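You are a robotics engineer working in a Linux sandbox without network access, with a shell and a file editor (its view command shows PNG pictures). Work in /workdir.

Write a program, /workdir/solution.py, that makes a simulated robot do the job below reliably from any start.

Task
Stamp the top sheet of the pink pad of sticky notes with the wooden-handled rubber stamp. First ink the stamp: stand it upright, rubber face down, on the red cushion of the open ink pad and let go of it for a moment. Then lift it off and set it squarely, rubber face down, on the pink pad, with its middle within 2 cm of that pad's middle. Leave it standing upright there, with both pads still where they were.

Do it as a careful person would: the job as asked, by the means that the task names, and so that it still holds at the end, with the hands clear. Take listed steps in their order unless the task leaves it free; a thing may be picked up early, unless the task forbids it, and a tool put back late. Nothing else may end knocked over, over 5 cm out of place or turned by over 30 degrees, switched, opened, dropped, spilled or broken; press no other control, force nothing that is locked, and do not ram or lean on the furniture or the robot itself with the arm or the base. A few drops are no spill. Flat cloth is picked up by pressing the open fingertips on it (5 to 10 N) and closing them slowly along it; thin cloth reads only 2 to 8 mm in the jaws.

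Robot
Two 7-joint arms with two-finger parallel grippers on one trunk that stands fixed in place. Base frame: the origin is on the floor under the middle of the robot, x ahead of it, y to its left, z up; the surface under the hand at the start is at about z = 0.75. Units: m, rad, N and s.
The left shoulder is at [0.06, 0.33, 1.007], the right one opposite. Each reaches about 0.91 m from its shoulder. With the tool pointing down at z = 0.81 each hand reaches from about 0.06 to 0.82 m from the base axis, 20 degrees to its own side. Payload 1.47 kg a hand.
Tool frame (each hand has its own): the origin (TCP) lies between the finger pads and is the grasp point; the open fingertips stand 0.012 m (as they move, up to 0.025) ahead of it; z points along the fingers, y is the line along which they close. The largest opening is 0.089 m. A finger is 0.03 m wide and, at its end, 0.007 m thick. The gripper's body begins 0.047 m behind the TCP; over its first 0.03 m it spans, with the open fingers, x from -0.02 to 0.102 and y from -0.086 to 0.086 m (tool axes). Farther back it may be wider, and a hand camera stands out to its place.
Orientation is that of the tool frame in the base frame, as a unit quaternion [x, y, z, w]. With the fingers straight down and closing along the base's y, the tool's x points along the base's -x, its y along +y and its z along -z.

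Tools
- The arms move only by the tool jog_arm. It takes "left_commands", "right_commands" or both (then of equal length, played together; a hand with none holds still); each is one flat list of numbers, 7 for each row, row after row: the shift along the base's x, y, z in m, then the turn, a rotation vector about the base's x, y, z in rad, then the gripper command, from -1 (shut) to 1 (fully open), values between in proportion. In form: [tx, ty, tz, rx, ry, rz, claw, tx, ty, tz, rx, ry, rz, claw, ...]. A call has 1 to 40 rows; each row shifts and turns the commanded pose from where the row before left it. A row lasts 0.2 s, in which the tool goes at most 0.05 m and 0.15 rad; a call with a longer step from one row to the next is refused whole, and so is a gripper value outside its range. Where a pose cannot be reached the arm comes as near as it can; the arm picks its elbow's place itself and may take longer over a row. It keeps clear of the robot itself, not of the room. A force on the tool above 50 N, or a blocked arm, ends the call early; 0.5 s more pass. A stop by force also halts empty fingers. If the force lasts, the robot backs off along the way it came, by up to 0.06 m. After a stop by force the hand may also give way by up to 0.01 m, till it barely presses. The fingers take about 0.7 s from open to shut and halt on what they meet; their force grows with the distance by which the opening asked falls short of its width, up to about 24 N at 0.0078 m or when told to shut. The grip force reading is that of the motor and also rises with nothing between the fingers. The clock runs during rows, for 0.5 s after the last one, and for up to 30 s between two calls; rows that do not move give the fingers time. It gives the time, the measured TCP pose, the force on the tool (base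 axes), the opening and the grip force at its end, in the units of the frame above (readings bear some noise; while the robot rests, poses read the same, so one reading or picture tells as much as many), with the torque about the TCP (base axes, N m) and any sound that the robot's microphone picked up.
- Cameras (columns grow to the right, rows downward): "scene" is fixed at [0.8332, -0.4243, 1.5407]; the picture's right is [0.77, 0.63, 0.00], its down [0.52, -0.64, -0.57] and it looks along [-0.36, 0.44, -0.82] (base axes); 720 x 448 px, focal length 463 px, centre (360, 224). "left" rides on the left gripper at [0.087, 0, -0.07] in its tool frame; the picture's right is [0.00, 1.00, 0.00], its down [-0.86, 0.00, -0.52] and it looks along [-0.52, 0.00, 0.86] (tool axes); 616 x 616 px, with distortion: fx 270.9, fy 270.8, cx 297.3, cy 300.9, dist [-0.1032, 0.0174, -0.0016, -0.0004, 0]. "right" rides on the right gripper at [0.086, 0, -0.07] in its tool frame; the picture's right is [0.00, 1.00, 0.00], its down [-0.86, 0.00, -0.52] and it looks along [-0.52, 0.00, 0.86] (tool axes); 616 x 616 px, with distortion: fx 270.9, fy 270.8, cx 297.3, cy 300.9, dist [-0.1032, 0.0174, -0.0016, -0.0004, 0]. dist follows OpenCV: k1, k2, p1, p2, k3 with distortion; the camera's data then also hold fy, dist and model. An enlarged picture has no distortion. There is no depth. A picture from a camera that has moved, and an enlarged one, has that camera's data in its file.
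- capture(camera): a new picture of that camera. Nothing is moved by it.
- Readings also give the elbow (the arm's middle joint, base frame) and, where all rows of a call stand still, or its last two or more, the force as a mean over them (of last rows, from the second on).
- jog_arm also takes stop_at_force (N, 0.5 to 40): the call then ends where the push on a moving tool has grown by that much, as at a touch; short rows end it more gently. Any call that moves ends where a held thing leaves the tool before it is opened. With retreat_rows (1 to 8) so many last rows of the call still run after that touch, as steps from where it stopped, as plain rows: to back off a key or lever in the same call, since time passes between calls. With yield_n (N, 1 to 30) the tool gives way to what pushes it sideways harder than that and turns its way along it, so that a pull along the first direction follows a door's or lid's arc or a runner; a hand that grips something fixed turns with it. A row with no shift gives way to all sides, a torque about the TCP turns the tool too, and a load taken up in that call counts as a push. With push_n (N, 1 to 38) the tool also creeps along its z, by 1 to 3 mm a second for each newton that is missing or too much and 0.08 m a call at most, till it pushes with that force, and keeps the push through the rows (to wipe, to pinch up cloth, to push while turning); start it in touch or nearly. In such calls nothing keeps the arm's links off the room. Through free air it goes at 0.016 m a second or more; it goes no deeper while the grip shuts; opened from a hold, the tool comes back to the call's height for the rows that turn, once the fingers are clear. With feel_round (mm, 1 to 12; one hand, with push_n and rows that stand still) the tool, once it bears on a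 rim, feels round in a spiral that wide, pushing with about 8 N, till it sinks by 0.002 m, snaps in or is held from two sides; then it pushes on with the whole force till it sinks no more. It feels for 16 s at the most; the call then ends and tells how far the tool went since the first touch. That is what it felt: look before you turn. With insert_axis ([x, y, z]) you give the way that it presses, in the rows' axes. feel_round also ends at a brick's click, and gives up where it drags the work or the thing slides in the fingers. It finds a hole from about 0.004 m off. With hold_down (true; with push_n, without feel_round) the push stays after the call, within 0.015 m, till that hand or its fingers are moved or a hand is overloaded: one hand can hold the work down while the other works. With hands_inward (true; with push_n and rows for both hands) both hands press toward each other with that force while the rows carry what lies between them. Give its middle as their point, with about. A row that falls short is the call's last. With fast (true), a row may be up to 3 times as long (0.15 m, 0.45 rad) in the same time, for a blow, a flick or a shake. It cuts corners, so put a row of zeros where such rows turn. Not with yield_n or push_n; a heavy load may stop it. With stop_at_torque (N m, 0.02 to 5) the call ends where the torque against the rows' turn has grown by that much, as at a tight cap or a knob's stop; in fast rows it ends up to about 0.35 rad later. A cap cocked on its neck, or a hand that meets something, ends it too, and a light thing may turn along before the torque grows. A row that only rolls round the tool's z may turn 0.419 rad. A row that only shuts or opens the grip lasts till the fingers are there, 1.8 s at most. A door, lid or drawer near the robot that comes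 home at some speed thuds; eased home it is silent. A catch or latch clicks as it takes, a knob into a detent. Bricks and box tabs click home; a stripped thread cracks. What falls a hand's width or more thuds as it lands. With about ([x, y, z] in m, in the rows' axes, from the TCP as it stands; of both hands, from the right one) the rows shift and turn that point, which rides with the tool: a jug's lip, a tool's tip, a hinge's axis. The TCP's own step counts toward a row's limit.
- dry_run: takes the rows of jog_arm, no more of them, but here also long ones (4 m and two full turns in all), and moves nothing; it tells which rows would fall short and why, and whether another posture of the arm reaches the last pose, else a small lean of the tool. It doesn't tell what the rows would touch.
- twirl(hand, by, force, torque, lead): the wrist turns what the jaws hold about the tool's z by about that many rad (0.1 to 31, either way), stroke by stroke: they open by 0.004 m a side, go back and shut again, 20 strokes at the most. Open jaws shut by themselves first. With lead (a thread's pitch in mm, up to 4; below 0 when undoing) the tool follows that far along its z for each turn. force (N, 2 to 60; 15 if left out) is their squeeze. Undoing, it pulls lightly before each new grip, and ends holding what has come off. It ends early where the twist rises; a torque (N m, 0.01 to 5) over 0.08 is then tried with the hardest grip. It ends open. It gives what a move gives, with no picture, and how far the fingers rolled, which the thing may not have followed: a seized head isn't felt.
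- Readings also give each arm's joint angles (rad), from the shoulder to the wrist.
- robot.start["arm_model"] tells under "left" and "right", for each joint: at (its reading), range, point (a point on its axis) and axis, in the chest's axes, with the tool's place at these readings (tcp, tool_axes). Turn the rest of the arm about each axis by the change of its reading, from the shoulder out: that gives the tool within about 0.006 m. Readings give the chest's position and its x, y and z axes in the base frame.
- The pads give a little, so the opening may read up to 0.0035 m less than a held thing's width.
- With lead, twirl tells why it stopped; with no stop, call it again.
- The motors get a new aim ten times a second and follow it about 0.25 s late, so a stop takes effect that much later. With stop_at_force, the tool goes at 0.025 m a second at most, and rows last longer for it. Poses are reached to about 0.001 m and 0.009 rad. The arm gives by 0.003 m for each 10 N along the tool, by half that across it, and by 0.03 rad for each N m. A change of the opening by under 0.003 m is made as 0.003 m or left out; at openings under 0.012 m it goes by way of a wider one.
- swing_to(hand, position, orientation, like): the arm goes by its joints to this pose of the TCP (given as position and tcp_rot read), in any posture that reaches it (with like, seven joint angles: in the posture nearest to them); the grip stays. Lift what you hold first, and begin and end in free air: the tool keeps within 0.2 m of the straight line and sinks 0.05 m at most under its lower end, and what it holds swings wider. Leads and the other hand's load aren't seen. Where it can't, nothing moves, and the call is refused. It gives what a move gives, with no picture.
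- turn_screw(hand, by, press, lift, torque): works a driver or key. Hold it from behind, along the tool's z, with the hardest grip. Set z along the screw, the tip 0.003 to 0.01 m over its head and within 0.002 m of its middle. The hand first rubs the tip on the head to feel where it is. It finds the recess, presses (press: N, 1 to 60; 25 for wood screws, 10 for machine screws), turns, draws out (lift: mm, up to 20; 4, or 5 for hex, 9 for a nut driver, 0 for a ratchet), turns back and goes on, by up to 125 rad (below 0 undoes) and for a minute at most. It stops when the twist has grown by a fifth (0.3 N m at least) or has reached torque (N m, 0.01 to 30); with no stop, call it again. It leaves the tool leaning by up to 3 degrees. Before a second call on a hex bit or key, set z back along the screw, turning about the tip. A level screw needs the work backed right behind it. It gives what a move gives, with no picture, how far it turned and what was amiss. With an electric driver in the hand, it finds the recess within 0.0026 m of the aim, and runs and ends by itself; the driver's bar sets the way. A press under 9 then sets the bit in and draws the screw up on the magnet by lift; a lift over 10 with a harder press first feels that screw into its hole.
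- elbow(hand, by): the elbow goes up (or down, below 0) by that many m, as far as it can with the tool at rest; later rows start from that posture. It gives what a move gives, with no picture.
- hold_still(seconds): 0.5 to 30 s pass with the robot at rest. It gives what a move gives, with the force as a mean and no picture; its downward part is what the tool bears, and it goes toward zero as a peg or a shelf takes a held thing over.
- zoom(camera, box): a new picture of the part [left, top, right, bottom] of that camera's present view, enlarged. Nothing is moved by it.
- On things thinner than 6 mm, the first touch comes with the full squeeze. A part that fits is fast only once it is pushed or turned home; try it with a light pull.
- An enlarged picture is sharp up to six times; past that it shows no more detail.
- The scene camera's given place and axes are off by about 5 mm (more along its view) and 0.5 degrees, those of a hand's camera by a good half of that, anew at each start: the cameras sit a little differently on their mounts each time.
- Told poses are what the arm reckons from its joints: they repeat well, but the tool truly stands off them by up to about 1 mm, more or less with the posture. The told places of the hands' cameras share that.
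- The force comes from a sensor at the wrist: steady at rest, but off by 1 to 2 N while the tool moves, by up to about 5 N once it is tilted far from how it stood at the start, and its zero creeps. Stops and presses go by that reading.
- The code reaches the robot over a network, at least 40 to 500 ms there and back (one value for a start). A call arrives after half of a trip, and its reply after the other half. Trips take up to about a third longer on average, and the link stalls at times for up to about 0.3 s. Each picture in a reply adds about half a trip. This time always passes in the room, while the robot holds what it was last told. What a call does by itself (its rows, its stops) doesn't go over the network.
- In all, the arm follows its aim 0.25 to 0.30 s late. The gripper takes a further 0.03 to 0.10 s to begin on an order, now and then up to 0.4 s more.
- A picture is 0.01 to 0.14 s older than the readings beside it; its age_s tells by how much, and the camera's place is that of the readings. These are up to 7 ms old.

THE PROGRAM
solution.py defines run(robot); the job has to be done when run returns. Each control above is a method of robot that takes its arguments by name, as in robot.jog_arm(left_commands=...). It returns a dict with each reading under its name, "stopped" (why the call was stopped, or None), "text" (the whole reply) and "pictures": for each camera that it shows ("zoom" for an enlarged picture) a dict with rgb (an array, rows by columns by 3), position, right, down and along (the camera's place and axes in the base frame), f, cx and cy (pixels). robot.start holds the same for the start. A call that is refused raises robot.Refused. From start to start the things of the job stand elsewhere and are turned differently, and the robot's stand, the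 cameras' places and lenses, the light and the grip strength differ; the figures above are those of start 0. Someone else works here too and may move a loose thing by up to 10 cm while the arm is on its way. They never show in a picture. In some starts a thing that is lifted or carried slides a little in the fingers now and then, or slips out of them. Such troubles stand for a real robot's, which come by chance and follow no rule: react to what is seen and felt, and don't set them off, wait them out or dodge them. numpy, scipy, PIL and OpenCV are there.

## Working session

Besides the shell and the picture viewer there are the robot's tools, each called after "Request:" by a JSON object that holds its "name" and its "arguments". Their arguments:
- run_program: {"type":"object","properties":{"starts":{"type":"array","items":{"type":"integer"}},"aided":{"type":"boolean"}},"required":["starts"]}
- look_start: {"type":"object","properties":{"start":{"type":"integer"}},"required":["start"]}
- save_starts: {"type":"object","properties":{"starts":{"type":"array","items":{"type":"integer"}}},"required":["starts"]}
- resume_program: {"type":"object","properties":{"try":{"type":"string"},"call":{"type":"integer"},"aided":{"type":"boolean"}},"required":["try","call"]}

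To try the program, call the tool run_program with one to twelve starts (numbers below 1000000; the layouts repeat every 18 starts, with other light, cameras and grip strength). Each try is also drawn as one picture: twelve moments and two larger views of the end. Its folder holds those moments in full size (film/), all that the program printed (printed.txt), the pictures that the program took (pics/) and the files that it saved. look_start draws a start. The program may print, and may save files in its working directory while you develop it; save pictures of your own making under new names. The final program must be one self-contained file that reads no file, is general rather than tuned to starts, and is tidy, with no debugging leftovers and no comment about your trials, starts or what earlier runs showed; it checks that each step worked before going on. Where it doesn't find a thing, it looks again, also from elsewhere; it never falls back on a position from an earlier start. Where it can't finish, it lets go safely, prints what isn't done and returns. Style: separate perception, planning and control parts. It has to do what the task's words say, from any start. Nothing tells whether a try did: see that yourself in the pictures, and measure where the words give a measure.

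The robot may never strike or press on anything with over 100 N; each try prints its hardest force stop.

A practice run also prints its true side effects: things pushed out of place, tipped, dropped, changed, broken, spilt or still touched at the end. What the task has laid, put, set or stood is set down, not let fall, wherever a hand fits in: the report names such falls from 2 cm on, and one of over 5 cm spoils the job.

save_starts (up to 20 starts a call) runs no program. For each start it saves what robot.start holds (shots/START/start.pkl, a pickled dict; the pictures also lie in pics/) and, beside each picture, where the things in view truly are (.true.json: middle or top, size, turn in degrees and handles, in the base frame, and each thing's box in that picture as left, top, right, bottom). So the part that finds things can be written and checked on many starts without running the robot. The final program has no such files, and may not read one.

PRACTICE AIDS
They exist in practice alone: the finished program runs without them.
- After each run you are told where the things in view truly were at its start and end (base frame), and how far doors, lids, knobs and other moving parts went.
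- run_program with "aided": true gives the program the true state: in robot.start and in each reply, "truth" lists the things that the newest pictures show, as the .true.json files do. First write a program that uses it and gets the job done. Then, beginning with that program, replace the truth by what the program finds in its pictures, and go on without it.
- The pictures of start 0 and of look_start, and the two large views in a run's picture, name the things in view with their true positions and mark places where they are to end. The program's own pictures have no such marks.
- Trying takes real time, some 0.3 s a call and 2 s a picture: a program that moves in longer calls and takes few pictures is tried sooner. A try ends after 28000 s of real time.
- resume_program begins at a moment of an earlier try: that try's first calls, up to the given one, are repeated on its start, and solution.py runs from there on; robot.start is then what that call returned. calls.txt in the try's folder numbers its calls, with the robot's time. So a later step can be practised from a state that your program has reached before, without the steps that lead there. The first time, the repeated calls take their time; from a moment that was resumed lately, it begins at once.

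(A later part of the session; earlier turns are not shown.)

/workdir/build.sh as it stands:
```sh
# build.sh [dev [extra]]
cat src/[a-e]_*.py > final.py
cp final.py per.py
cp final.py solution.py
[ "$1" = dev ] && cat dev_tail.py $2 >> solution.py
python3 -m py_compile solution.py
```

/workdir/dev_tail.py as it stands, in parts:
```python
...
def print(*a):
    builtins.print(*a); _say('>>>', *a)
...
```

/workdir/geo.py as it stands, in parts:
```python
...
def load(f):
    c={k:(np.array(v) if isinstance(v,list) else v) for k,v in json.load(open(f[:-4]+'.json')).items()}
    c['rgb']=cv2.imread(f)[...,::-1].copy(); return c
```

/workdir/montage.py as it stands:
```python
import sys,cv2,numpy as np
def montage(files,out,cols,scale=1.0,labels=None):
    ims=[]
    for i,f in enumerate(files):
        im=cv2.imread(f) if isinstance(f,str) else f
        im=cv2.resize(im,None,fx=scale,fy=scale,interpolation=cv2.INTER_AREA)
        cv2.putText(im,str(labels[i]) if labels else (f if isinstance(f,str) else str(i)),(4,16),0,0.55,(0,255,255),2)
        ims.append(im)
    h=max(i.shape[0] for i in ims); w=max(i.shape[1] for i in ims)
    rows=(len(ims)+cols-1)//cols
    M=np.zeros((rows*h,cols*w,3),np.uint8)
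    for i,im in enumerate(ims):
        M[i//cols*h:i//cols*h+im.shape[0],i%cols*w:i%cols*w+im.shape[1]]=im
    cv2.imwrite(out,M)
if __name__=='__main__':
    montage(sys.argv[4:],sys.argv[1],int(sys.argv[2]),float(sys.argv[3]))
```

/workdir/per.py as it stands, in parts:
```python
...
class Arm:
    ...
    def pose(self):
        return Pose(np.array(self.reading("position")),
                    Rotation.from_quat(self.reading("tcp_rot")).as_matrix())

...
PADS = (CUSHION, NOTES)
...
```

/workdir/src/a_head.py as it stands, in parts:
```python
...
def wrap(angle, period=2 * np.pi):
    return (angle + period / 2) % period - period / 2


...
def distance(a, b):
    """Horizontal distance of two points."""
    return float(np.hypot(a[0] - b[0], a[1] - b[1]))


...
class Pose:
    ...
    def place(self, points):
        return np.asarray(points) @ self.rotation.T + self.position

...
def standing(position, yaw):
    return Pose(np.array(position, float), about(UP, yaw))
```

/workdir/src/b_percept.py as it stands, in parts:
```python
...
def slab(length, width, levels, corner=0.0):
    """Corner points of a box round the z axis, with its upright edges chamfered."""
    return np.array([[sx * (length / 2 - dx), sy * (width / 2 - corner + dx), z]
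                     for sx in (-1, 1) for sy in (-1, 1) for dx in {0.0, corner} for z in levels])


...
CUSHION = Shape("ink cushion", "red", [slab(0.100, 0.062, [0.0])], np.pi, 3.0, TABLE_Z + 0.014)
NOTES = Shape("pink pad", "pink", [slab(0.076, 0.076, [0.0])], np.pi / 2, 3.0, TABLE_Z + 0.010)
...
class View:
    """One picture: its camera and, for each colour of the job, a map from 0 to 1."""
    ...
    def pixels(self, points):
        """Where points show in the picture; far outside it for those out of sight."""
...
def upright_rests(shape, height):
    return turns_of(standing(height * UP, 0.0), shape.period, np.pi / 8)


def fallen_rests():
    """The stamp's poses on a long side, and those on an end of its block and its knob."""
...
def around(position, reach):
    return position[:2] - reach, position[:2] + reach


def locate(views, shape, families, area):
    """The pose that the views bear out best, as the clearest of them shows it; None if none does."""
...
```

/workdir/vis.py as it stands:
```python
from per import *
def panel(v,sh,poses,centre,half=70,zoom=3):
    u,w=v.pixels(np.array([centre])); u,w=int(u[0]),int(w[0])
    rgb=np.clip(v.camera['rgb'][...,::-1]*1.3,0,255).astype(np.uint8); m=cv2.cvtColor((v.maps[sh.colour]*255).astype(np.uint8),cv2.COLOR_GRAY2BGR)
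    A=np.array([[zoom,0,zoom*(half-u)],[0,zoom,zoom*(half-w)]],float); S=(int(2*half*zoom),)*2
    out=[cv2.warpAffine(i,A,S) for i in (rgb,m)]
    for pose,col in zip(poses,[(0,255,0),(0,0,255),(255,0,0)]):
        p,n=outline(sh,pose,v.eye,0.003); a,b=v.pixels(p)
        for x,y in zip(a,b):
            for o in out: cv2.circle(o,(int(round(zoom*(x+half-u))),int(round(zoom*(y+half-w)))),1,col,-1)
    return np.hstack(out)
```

```bash
cd /workdir && cut -c1-215 runs/005_start6/log.txt | head -60
```

```text
      est locate3 ink cushion [0.594, 0.079, 0.764] yaw 65 tilt 0 ERR [-3, 0, 0] 1 score 0.98/1.00
      est locate3 pink pad [0.697, -0.418, 0.76] yaw 66 tilt 0 ERR [0, -3, 0] 1 score 1.00/1.00
      est locate3 stamp [0.623, -0.058, 0.75] yaw -85 tilt 0 ERR [-3, -1, 0] 0 score 0.58/0.95
1 swing l park<use t 13.6 [0.27, 0.36, 1.06] j [-0.17, -0.94, 0.02, 2.49, 0.01, 1.59, 2.08] open 0.089 0.1 F [0.2, -0.1, 0.1] 
2 swing r choose_carry<hover_over_stamp t 16.1 [0.555, -0.09, 0.969] j [0.28, 0.27, 0.2, 1.7, -0.06, 1.18, -2.48] open 0.089 0.0 F [0.0, 0.0, 0.1] 
3 dry choose_carry<hover_over_stamp every row is in reach
      plan right heading -10 tilt 10->10 wind 2.52->1.78 slack 0.132 0.056 cost 0.19
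4 jog_a r hover_over_stamp<pick_up t 17.9 [0.609, -0.056, 0.893] j [0.36, 0.46, 0.17, 1.68, -0.24, 0.89, -2.33] open 0.089 0.1 F [-0.4, 0.1, 0.1] 
5 capture right hover_over_stamp<pick_up ('TRUE stamp', [0.626, -0.057, 0.789], -85.0, 0, [0.626, -0.057, 0.811], 'cush', [0.597, 0.079], 64.0, 'notes', [0.697, -0.415], 155.0)
      est locate1 stamp [0.624, -0.058, 0.75] yaw -85 tilt 0 ERR [-2, -1, 0] -0 score 0.46/0.75
6 dry choose_carry<hover_over_stamp every row is in reach
      plan right heading -10 tilt 10->10 wind 2.52->1.78 slack 0.131 0.057 cost 0.14
7 jog_a r pick_up<stand_stamp_on t 20.2 [0.61, -0.056, 0.893] j [0.36, 0.46, 0.16, 1.69, -0.24, 0.87, -2.32] open 0.089 0.1 F [-0.3, 0.1, 0.1] 
8 jog_a r pick_up<stand_stamp_on t 24.4 [0.624, -0.059, 0.814] j [0.35, 0.61, 0.15, 1.7, -0.28, 0.71, -2.3] open 0.089 0.1 F [-0.3, -0.1, 0.1] 
9 capture right pick_up<stand_stamp_on ('TRUE stamp', [0.626, -0.057, 0.789], -85.0, 0, [0.626, -0.057, 0.811], 'cush', [0.597, 0.079], 64.0, 'notes', [0.697, -0.415], 155.0)
      est locate1 stamp [0.624, -0.058, 0.75] yaw -84 tilt 0 ERR [-2, -1, 0] 1 score 0.60/0.90
10 jog_a r pick_up<stand_stamp_on t 25.9 [0.624, -0.058, 0.814] j [0.36, 0.61, 0.14, 1.7, -0.29, 0.72, -2.29] open 0.089 0.1 F [0.0, -0.1, 0.1] 
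11 jog_a r pick_up<stand_stamp_on t 27.5 [0.623, -0.058, 0.814] j [0.36, 0.61, 0.14, 1.7, -0.29, 0.72, -2.29] open 0.0314 24.1 F [-0.1, -0.1, 0.1] 
12 jog_a r pick_up<stand_stamp_on t 28.9 [0.623, -0.058, 0.857] j [0.34, 0.55, 0.17, 1.66, -0.26, 0.82, -2.32] open 0.0314 24.0 F [-0.3, 0.0, -0.6] 
13 capture right pick_up<stand_stamp_on ('TRUE stamp', [0.625, -0.058, 0.831], -85.0, 0, [0.626, -0.058, 0.853], 'cush', [0.597, 0.079], 64.0, 'notes', [0.697, -0.415], 155.0)
      est prior stamp [0.623, -0.058, 0.792] yaw -84 tilt 0 ERR [-1, 0, 0] 1
      est held stamp [0.624, -0.058, 0.792] yaw -85 tilt 0 ERR [-1, 0, 0] 0 score 0.57/0.80
14 dry release_pose<put_on every row is in reach
15 jog_a r put_on<stand_stamp_on t 32.1 [0.594, 0.08, 0.856] j [0.66, 0.8, 0.08, 1.21, -0.26, 1.12, -1.6] open 0.0314 23.8 F [-0.3, -0.1, -0.6] 
16 capture right watch<put_on ('TRUE stamp', [0.595, 0.079, 0.831], -116.0, 0, [0.595, 0.079, 0.853], 'cush', [0.597, 0.079], 64.0, 'notes', [0.697, -0.415], 155.0)
      est prior stamp [0.595, 0.079, 0.791] yaw -116 tilt 0 ERR [0, 0, -1] 0
      est held stamp [0.595, 0.08, 0.791] yaw -115 tilt 0 ERR [0, 1, -1] 1 score 0.55/0.77
      est locate1 ink cushion [0.596, 0.077, 0.764] yaw 64 tilt 0 ERR [-1, -2, 0] 0 score 0.55/0.52
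17 jog_a r put_on<stand_stamp_on t 33.6 [0.595, 0.077, 0.857] j [0.66, 0.8, 0.08, 1.21, -0.26, 1.12, -1.59] open 0.0314 23.8 F [-0.5, 0.4, -0.7] 
18 jog_a r put_on<stand_stamp_on t 36.0 [0.596, 0.077, 0.828] j [0.65, 0.84, 0.08, 1.22, -0.27, 1.08, -1.59] open 0.0314 23.9 F [-0.4, 0.6, 0.1] STOP stopped in row 8 (right hand): the force on the tool changed by a
19 jog_a r put_on<stand_stamp_on t 37.0 [0.596, 0.078, 0.828] j [0.65, 0.84, 0.08, 1.22, -0.27, 1.08, -1.58] open 0.0314 23.6 F [-1.0, 0.0, 2.8] 
20 capture right watch<put_on ('TRUE stamp', [0.597, 0.077, 0.803], -117.0, 0, [0.597, 0.077, 0.825], 'cush', [0.597, 0.079], 64.0, 'notes', [0.697, -0.415], 155.0)
      est prior stamp [0.596, 0.078, 0.764] yaw -115 tilt 0 ERR [0, 1, 0] 2
      est held stamp [0.597, 0.078, 0.764] yaw -116 tilt 0 ERR [0, 1, 0] 1 score 0.57/0.74
      est locate1 ink cushion [0.596, 0.077, 0.764] yaw 64 tilt 0 ERR [-1, -2, 0] 0 score 0.55/0.52
21 jog_a r let_go<put_on t 39.1 [0.595, 0.077, 0.826] j [0.65, 0.84, 0.08, 1.23, -0.27, 1.07, -1.58] open 0.089 0.1 F [-0.1, 0.2, 0.2] 
22 jog_a r let_go<put_on t 40.9 [0.584, 0.086, 0.905] j [0.67, 0.76, 0.1, 1.14, -0.26, 1.24, -1.59] open 0.089 0.0 F [0.1, -0.1, -0.1] 
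23 capture right check_standing<stand_stamp_on ('TRUE stamp', [0.597, 0.077, 0.803], -117.0, 0, [0.597, 0.077, 0.825], 'cush', [0.597, 0.079], 64.0, 'notes', [0.697, -0.415], 155.0)
      est locate1 ink cushion [0.597, 0.08, 0.764] yaw 65 tilt 0 ERR [0, 1, 0] 1 score 0.70/0.57
      est locate1 stamp [0.596, 0.077, 0.764] yaw -116 tilt 0 ERR [-1, 0, 0] 1 score 0.76/0.73
24 dry choose_carry<hover_over_stamp every row is in reach
      plan right heading -50 tilt 10->10 wind 1.62->2.44 slack 0.049 0.112 cost 0.16
25 jog_a r hover_over_stamp<pick_up t 43.1 [0.588, 0.088, 0.907] j [0.69, 0.81, 0.08, 1.05, -0.24, 1.31, -1.46] open 0.089 0.0 F [-0.3, -0.2, 0.1] 
26 capture right hover_over_stamp<pick_up ('TRUE stamp', [0.597, 0.077, 0.803], -117.0, 0, [0.597, 0.077, 0.825], 'cush', [0.597, 0.079], 64.0, 'notes', [0.697, -0.415], 155.0)
      est locate1 stamp [0.597, 0.077, 0.764] yaw -115 tilt 0 ERR [0, 0, 0] 2 score 0.75/0.73
27 dry choose_carry<hover_over_stamp every row is in reach
      plan right heading -50 tilt 10->10 wind 1.62->2.42 slack 0.048 0.111 cost 0.16
28 jog_a r pick_up<stand_stamp_on t 45.3 [0.588, 0.088, 0.907] j [0.69, 0.81, 0.08, 1.05, -0.24, 1.31, -1.46] open 0.089 0.1 F [-0.5, 0.0, 0.1] 
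29 jog_a r pick_up<stand_stamp_on t 49.3 [0.596, 0.076, 0.828] j [0.65, 0.86, 0.08, 1.18, -0.25, 1.11, -1.45] open 0.089 0.0 F [-0.5, 0.0, 0.3] 
30 capture right pick_up<stand_stamp_on ('TRUE stamp', [0.597, 0.077, 0.803], -117.0, 0, [0.597, 0.077, 0.825], 'cush', [0.597, 0.079], 64.0, 'notes', [0.697, -0.415], 155.0)
      est locate1 stamp [0.596, 0.078, 0.764] yaw -116 tilt 0 ERR [-1, 1, 0] 1 score 0.75/0.93
31 jog_a r pick_up<stand_stamp_on t 50.8 [0.596, 0.079, 0.828] j [0.66, 0.86, 0.08, 1.18, -0.25, 1.12, -1.45] open 0.089 0.1 F [-0.4, 0.0, -0.1] 
32 jog_a r pick_up<stand_stamp_on t 52.4 [0.596, 0.078, 0.828] j [0.66, 0.87, 0.08, 1.17, -0.26, 1.12, -1.45] open 0.0307 23.8 F [0.1, 0.4, -0.2] 
33 jog_a r pick_up<stand_stamp_on t 53.5 [0.596, 0.079, 0.855] j [0.66, 0.84, 0.08, 1.14, -0.25, 1.18, -1.46] open 0.0307 23.8 F [-0.5, 0.2, -0.9] 
34 capture right pick_up<stand_stamp_on ('TRUE stamp', [0.597, 0.078, 0.831], -117.0, 0, [0.597, 0.078, 0.853], 'cush', [0.597, 0.079], 64.0, 'notes', [0.697, -0.415], 155.0)
      est prior stamp [0.597, 0.078, 0.792] yaw -116 tilt 0 ERR [0, 0, 0] 1
      est held stamp [0.596, 0.079, 0.792] yaw -116 tilt 0 ERR [-1, 1, 0] 1 score 0.56/0.74
35 dry release_pose<put_on every row is in reach
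36 jog_a r put_on<stand_stamp_on t 59.5 [0.696, -0.416, 0.856] j [-0.07, 0.6, -0.04, 1.57, -0.13, 0.85, -2.31] open 0.0307 23.9 F [-0.2, 0.4, -0.5] 
37 capture right watch<put_on ('TRUE stamp', [0.698, -0.418, 0.832], -116.0, 0, [0.698, -0.418, 0.853], 'cush', [0.597, 0.079], 64.0, 'notes', [0.697, -0.415], 155.0)
```

View /workdir/runs/005_start16/film.png

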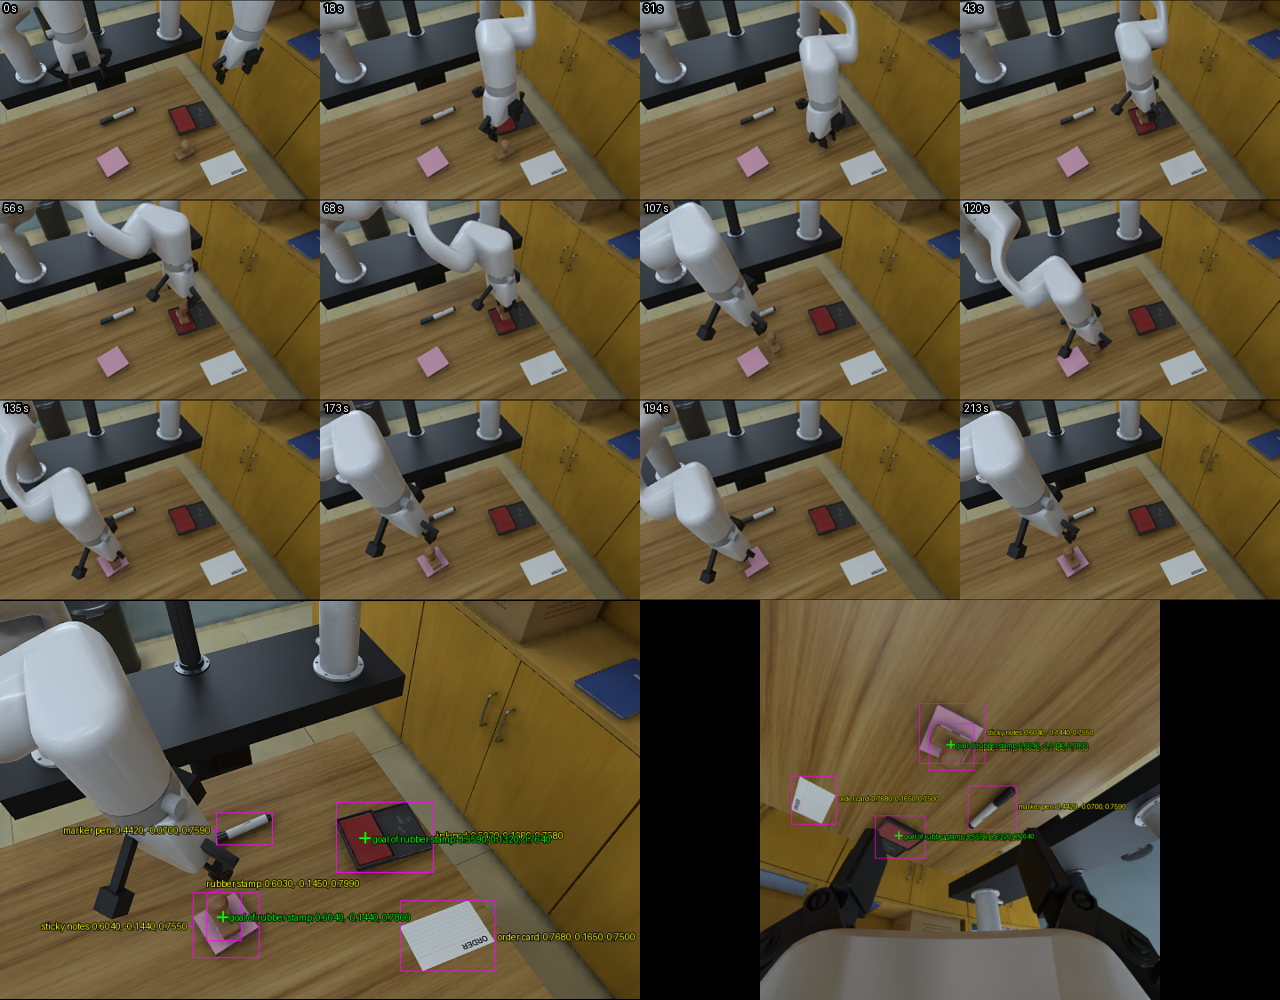

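```bash
cd /workdir && cat > lg.sh <<'E'
# lg.sh run from to : compact log
sed -e "s/'TRUE stamp', /T/; s/<stand_stamp_on//; s/, /,/g; s/ j \[[^]]*\]//; s/every row is in reach/ok/; s/stopped in row//" runs/$1/log.txt | grep -v "est prior" | sed -n "$2,$3p" | cut -c1-175
E
sh lg.sh 005_start16 36 125
```

```text
      est locate1 ink cushion [0.558,0.132,0.764] yaw -6 tilt 0 ERR [-1,0,0] -0 score 0.80/0.70
      est locate1 stamp [0.557,0.132,0.764] yaw -7 tilt 0 ERR [0,0,0] 0 score 0.76/0.60
24 jog_a l park<use t 46.4 [0.558,0.118,0.97] open 0.0888 0.0 F [0.2,0.2,-0.9] 
25 swing l park<use t 50.8 [0.27,0.36,1.06] open 0.0888 0.1 F [-0.3,0.1,-0.3] 
26 swing r choose_carry<hover_over_stamp t 53.2 [0.463,0.045,0.97] open 0.0888 0.1 F [0.1,0.1,0.1] 
27 dry choose_carry<hover_over_stamp ok
      plan right heading 100 tilt 10->10 wind -2.14->-1.43 slack 0.066 0.140 cost 0.07
28 jog_a r hover_over_stamp<pick_up t 56.0 [0.56,0.116,0.908] open 0.0888 0.0 F [-0.1,-0.1,0.0] 
29 capture right hover_over_stamp<pick_up (T[0.557,0.132,0.803],-7.0,0,[0.557,0.132,0.825],'cush',[0.559,0.132],-6.0,'notes',[0.604,-0.144],101.0)
      est locate1 stamp [0.559,0.131,0.764] yaw -6 tilt 0 ERR [2,-1,0] 1 score 0.84/0.72
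30 dry choose_carry<hover_over_stamp ok
      plan right heading 100 tilt 10->10 wind -2.14->-1.43 slack 0.065 0.140 cost 0.06
31 jog_a r pick_up t 59.3 [0.561,0.117,0.905] open 0.0888 0.0 F [0.0,0.2,0.1] 
32 jog_a r pick_up t 63.3 [0.558,0.129,0.828] open 0.0888 0.1 F [0.0,0.1,0.3] 
33 capture right pick_up (T[0.557,0.132,0.803],-7.0,0,[0.557,0.132,0.825],'cush',[0.559,0.132],-6.0,'notes',[0.604,-0.144],101.0)
      est locate1 stamp [0.558,0.131,0.764] yaw -6 tilt 0 ERR [1,-1,0] 1 score 0.85/0.92
34 jog_a r pick_up t 64.9 [0.558,0.131,0.829] open 0.0888 0.1 F [0.3,0.0,0.0] 
35 jog_a r pick_up t 67.2 [0.558,0.13,0.828] open 0.0312 27.9 F [0.1,-0.2,0.0] 
36 jog_a r pick_up t 68.5 [0.558,0.131,0.857] open 0.0312 27.6 F [-0.1,0.1,-0.8] 
37 capture right pick_up (T[0.558,0.133,0.832],-7.0,0,[0.558,0.133,0.854],'cush',[0.559,0.132],-6.0,'notes',[0.604,-0.144],101.0)
      est held stamp [0.558,0.132,0.793] yaw -6 tilt 0 ERR [0,-1,0] 1 score 0.71/0.70
38 dry release_pose<put_on ok
39 jog_a r put_on t 72.7 [0.597,-0.121,0.856] open 0.0 19.9 F [0.0,0.2,-0.1] STOP  13 (right hand): the held thing left the tool; the commanded pose is now th
>>> Trying again:  13 (right hand): the held thing left the tool; the commanded pose is now the measured one
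40 jog_a r free_hand t 74.3 [0.597,-0.121,0.971] open 0.0 20.0 F [0.1,-0.1,0.4] 
41 jog_a r free_hand t 75.9 [0.597,-0.121,0.97] open 0.0888 0.1 F [-0.1,0.2,0.1] 
42 capture scene outlooks<find (T[0.578,-0.065,0.789],11.0,0,[0.578,-0.065,0.811],'cush',[0.559,0.132],-6.0,'notes',[0.604,-0.144],101.0)
43 capture left outlooks<find (T[0.578,-0.065,0.789],11.0,0,[0.578,-0.065,0.811],'cush',[0.559,0.132],-6.0,'notes',[0.604,-0.144],101.0)
44 capture right outlooks<find (T[0.578,-0.065,0.789],11.0,0,[0.578,-0.065,0.811],'cush',[0.559,0.132],-6.0,'notes',[0.604,-0.144],101.0)
      est locate3 stamp [0.581,-0.065,0.75] yaw 32 tilt 0 ERR [3,0,0] 21 score 0.63/0.69
45 dry choose_carry<hover_over_stamp ok
      plan right heading 120 tilt 10->10 wind -1.52->-1.75 slack 0.134 0.154 cost 0.07
46 jog_a r hover_over_stamp<pick_up t 108.8 [0.588,-0.077,0.893] open 0.0888 0.1 F [0.2,0.1,-0.1] 
47 capture right hover_over_stamp<pick_up (T[0.578,-0.065,0.789],11.0,0,[0.578,-0.065,0.811],'cush',[0.559,0.132],-6.0,'notes',[0.604,-0.144],101.0)
      est locate1 stamp [0.579,-0.066,0.75] yaw 11 tilt 0 ERR [1,-1,0] -0 score 0.62/0.64
48 dry choose_carry<hover_over_stamp ok
      plan right heading 120 tilt 10->10 wind -1.52->-1.38 slack 0.136 0.138 cost 0.00
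49 jog_a r pick_up t 113.8 [0.586,-0.078,0.893] open 0.0888 0.0 F [0.0,-0.1,-0.1] 
50 jog_a r pick_up t 118.0 [0.58,-0.067,0.815] open 0.0888 0.0 F [0.0,-0.2,0.0] 
51 capture right pick_up (T[0.578,-0.065,0.789],11.0,0,[0.578,-0.065,0.811],'cush',[0.559,0.132],-6.0,'notes',[0.604,-0.144],101.0)
      est locate1 stamp [0.579,-0.066,0.75] yaw 10 tilt 0 ERR [1,-1,0] -1 score 0.75/0.94
52 jog_a r pick_up t 120.0 [0.579,-0.066,0.814] open 0.0888 0.1 F [-0.1,-0.3,0.0] 
53 jog_a r pick_up t 121.6 [0.579,-0.066,0.814] open 0.0312 28.1 F [0.1,-0.2,0.0] 
54 jog_a r pick_up t 123.0 [0.579,-0.066,0.856] open 0.0312 28.2 F [-0.1,-0.2,-0.5] 
55 capture right pick_up (T[0.579,-0.065,0.831],11.0,0,[0.579,-0.065,0.853],'cush',[0.559,0.132],-6.0,'notes',[0.604,-0.144],101.0)
      est held stamp [0.58,-0.067,0.792] yaw 11 tilt 1 ERR [1,-1,0] -0 score 0.75/0.82
56 dry release_pose<put_on ok
57 jog_a r put_on t 125.9 [0.601,-0.143,0.856] open 0.0308 28.0 F [-0.2,0.2,-0.5] 
58 capture right watch<put_on (T[0.601,-0.142,0.831],7.0,0,[0.601,-0.142,0.853],'cush',[0.559,0.132],-6.0,'notes',[0.604,-0.144],101.0)
      est held stamp [0.602,-0.143,0.792] yaw 7 tilt 0 ERR [1,-1,0] -0 score 0.63/0.76
      est locate1 pink pad [0.609,-0.168,0.76] yaw 10 tilt 0 ERR [5,-24,0] -1 score 0.39/0.47
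59 jog_a r put_on t 128.1 [0.609,-0.168,0.856] open 0.0308 27.5 F [-0.2,-0.2,-0.4] 
60 capture right watch<put_on (T[0.608,-0.166,0.831],10.0,0,[0.608,-0.166,0.853],'cush',[0.559,0.132],-6.0,'notes',[0.604,-0.144],101.0)
      est held stamp [0.609,-0.167,0.792] yaw 10 tilt 0 ERR [1,-1,0] 0 score 0.65/0.76
      est locate1 pink pad [0.604,-0.146,0.76] yaw 11 tilt 0 ERR [0,-2,0] 0 score 0.64/0.65
61 jog_a r put_on t 130.1 [0.604,-0.146,0.856] open 0.0308 28.4 F [-0.2,-0.2,-0.5] 
62 capture right watch<put_on (T[0.604,-0.145,0.831],11.0,0,[0.604,-0.145,0.853],'cush',[0.559,0.132],-6.0,'notes',[0.604,-0.144],101.0)
      est held stamp [0.605,-0.146,0.792] yaw 11 tilt 0 ERR [1,-1,0] -0 score 0.63/0.73
      est locate1 pink pad [0.605,-0.146,0.76] yaw 11 tilt 0 ERR [1,-2,0] -0 score 0.70/0.70
63 jog_a r put_on t 131.8 [0.604,-0.145,0.855] open 0.0308 28.2 F [-0.2,-0.3,-0.8] 
64 jog_a r put_on t 134.3 [0.605,-0.144,0.823] open 0.0308 28.4 F [-0.2,-0.3,0.2] STOP  8 (right hand): the force on the tool changed by as much as was asked; the 
65 jog_a r put_on t 135.4 [0.605,-0.144,0.823] open 0.0308 28.4 F [-1.4,-0.6,3.4] 
66 capture right watch<put_on (T[0.605,-0.143,0.799],11.0,0,[0.605,-0.143,0.821],'cush',[0.559,0.132],-6.0,'notes',[0.604,-0.144],101.0)
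      est held stamp [0.605,-0.144,0.759] yaw 11 tilt 0 ERR [0,-1,-1] -0 score 0.65/0.68
      est locate1 pink pad [0.605,-0.146,0.76] yaw 11 tilt 0 ERR [1,-2,0] -0 score 0.80/0.80
67 jog_a r let_go<put_on t 137.5 [0.605,-0.145,0.822] open 0.0888 0.1 F [0.0,-0.2,-0.3] 
68 jog_a r let_go<put_on t 139.2 [0.613,-0.157,0.9] open 0.0888 0.0 F [-0.2,-0.2,-0.6] 
69 capture right check_standing (T[0.605,-0.143,0.799],11.0,0,[0.605,-0.143,0.821],'cush',[0.559,0.132],-6.0,'notes',[0.604,-0.144],101.0)
      est none pink pad
>>> Trying again: the stamp does not stand in the middle of the pink pad
70 jog_a r free_hand t 141.2 [0.612,-0.156,0.97] open 0.0888 0.0 F [-0.3,-0.3,0.1] 
71 jog_a r free_hand t 142.2 [0.612,-0.156,0.971] open 0.0888 0.1 F [-0.1,-0.2,-0.4] 
72 capture scene outlooks<find (T[0.605,-0.143,0.799],11.0,0,[0.605,-0.143,0.821],'cush',[0.559,0.132],-6.0,'notes',[0.604,-0.144],101.0)
73 capture left outlooks<find (T[0.605,-0.143,0.799],11.0,0,[0.605,-0.143,0.821],'cush',[0.559,0.132],-6.0,'notes',[0.604,-0.144],101.0)
74 capture right outlooks<find (T[0.605,-0.143,0.799],11.0,0,[0.605,-0.143,0.821],'cush',[0.559,0.132],-6.0,'notes',[0.604,-0.144],101.0)
      est locate3 stamp [0.594,-0.141,0.75] yaw 7 tilt 0 ERR [-11,2,-10] -4 score 0.88/0.86
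75 dry choose_carry<hover_over_stamp ok
      plan right heading 130 tilt 10->10 wind -1.21->-1.13 slack 0.139 0.126 cost 0.02
76 jog_a r hover_over_stamp<pick_up t 174.9 [0.604,-0.153,0.893] open 0.0888 0.1 F [-0.2,-0.3,-0.5] 
77 capture right hover_over_stamp<pick_up (T[0.605,-0.143,0.799],11.0,0,[0.605,-0.143,0.821],'cush',[0.559,0.132],-6.0,'notes',[0.604,-0.144],101.0)
      est locate1 stamp [0.605,-0.144,0.76] yaw 11 tilt 0 ERR [0,-1,0] -0 score 0.71/0.74
78 dry choose_carry<hover_over_stamp ok
      plan right heading 130 tilt 10->10 wind -1.20->-1.19 slack 0.128 0.128 cost 0.00
79 jog_a r pick_up t 179.7 [0.614,-0.155,0.902] open 0.0888 0.1 F [-0.1,-0.2,-0.4] 
80 jog_a r pick_up t 183.9 [0.604,-0.144,0.824] open 0.0888 0.0 F [-0.1,-0.3,-0.2] 
81 capture right pick_up (T[0.605,-0.143,0.799],11.0,0,[0.605,-0.143,0.821],'cush',[0.559,0.132],-6.0,'notes',[0.604,-0.144],101.0)
      est locate1 stamp [0.605,-0.144,0.76] yaw 11 tilt 0 ERR [0,-1,0] -0 score 0.76/0.85
82 jog_a r pick_up t 186.6 [0.605,-0.144,0.824] open 0.0888 0.1 F [-0.4,-0.3,-0.1] 
83 jog_a r pick_up t 188.2 [0.605,-0.144,0.824] open 0.0308 28.3 F [-0.1,-0.2,-0.2] 
84 jog_a r pick_up t 189.6 [0.604,-0.144,0.856] open 0.0308 27.8 F [0.0,-0.3,-0.8] 
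```

```bash
cd /workdir && cat > dv.py <<'E'
from vis import *; import pickle,glob
from montage import montage
def entries(run): return pickle.load(open(f'runs/{run}/log.pkl','rb'))
def view_of(e):
    v=View(e['cam'])
    if e['mount']: v.eye+=e['tool'][1]@np.median(e['mount'],axis=0)
    return v
def true_pad(e,sh):
    t=e['truth']['cushion' if sh is CUSHION else 'sticky notes']; return standing([*t.get('top',t.get('centre'))[:2],sh.height],np.radians(t['yaw']))
def true_stamp(e):
    t=e['truth']['rubber stamp']; c=np.array(t['centre']); 
    return standing(c-[0,0,.039],np.radians(t['yaw']))
E
python3 - <<'E'
from dv import *
ims=[]
for e in entries('005_start16'):
    if e['n'] in (58,60,69,66):
        v=view_of(e); p=true_pad(e,NOTES); ims.append(panel(v,NOTES,[p],p.position,130,1.3))
        rgb=cv2.GaussianBlur(e['cam']['rgb'],(0,0),2); u,w=v.pixels(p.place(slab(.06,.06,[0.])))
        print(e['n'],[rgb[int(b),int(a)].tolist() for a,b in zip(u,w)], 'table',np.median(rgb[100:200,200:400].reshape(-1,3),axis=0))
montage(ims,'pics/m.png',2,1)
E
```

```text
58 [[171, 128, 150], [162, 121, 143], [149, 110, 122], [99, 77, 51]] table [123.  98.  61.]
60 [[158, 116, 137], [134, 99, 116], [146, 108, 116], [81, 59, 35]] table [123.  98.  60.]
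66 [[156, 116, 137], [139, 102, 122], [126, 92, 101], [92, 69, 67]] table [111.  88.  53.]
69 [[160, 119, 141], [151, 112, 133], [143, 104, 123], [102, 75, 54]] table [116.  93.  57.]
```

View /workdir/pics/m.png

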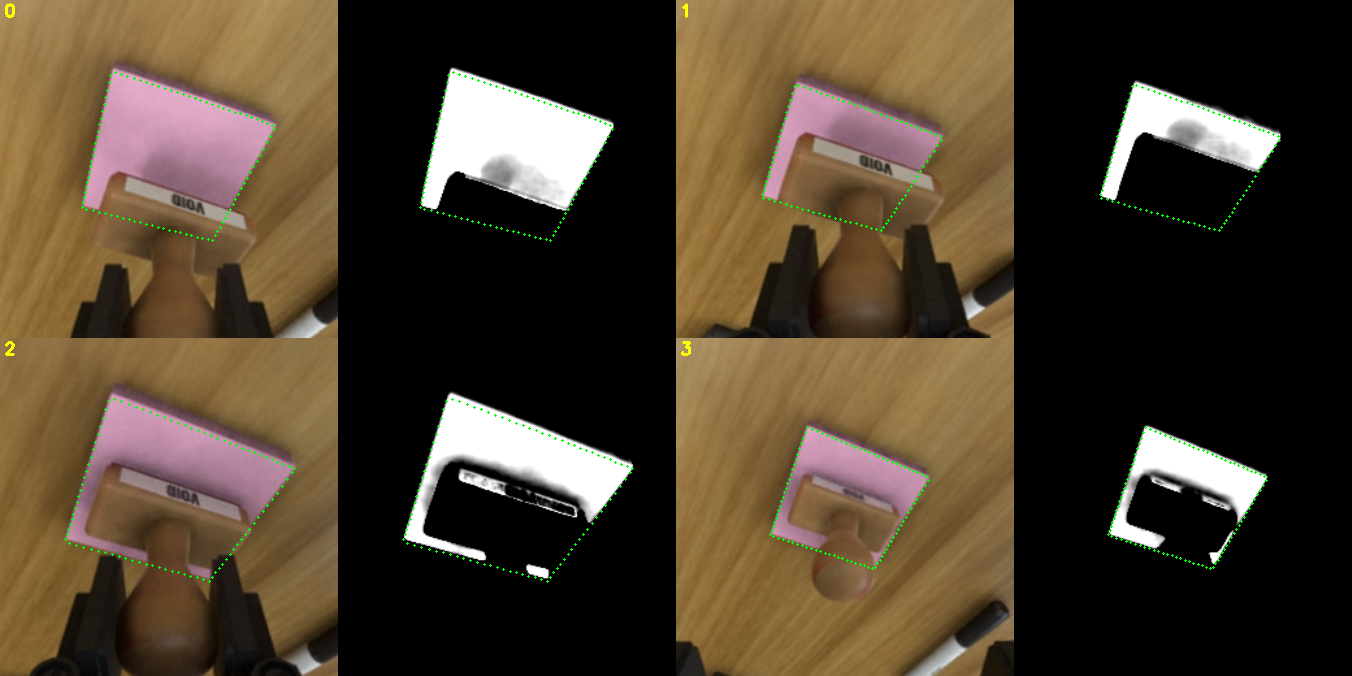

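```bash
cd /workdir && python3 - <<'E'
s=open('src/b_percept.py').read()
s=s.replace('''shape.period, np.pi / 8)


def fallen''','''shape.period, shape.period / 16)


def fallen''')
open('src/b_percept.py','w').write(s)
E
sh build.sh dev; cat > t8.py <<'E'
from dv import *; import sys,collections,data
rng=np.random.default_rng(0); R=collections.defaultdict(list); bad=[]
def all_entries():
    for pat in sys.argv[1:]:
        for f in sorted(glob.glob(f'runs/{pat}/log.pkl')):
            for i,e in enumerate(pickle.load(open(f,'rb'))):
                e['name']=f.split('/')[1]+':%s'%e.get('n',i); e.setdefault('mount',None); yield e
for e in all_entries():
    if e['cam'].get('dist') is None or not e['truth'] or not e['tool']: continue
    for sh in PADS:
        p=true_pad(e,sh)
        if distance(p.position,e['tool'][0])>.04: continue
        v=view_of(e)
        for k in range(2):
            s=locate([v],sh,[upright_rests(sh,sh.height)],around(p.position+rng.normal(0,.01,3),.13))
            row=[s.score,1000*distance(s.pose.position,p.position),abs(np.degrees(wrap(s.pose.yaw-p.yaw,sh.period)))] if s else [0,99,99]
            R[sh.colour].append(row)
            if row[1]>7 or row[0]<.4: bad.append((e['name'],row,v,sh,s,p))
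for k,r in R.items(): r=np.array(r); print(k,len(r),'min',r.min(0).round(2),'med',np.median(r,0).round(2),'p95',np.percentile(r,95,axis=0).round(2),'max',r.max(0).round(2))
for b in bad: print(b[0],np.round(b[1],2))
if bad: montage([panel(b[2],b[3],[b[5]]+([b[4].pose] if b[4] else []),b[5].position,130,1.2) for b in bad[:8]],'pics/m.png',2,1)
E
python3 t8.py '005_*' '004_*'
```

```text
red 154 min [0.48 0.15 0.01] med [0.67 2.77 0.32] p95 [0.82 6.43 0.61] max [0.88 6.7  0.63]
pink 100 min [0.53 0.64 0.01] med [0.73 2.04 0.16] p95 [0.84 5.81 0.39] max [0.99 6.18 0.53]
```

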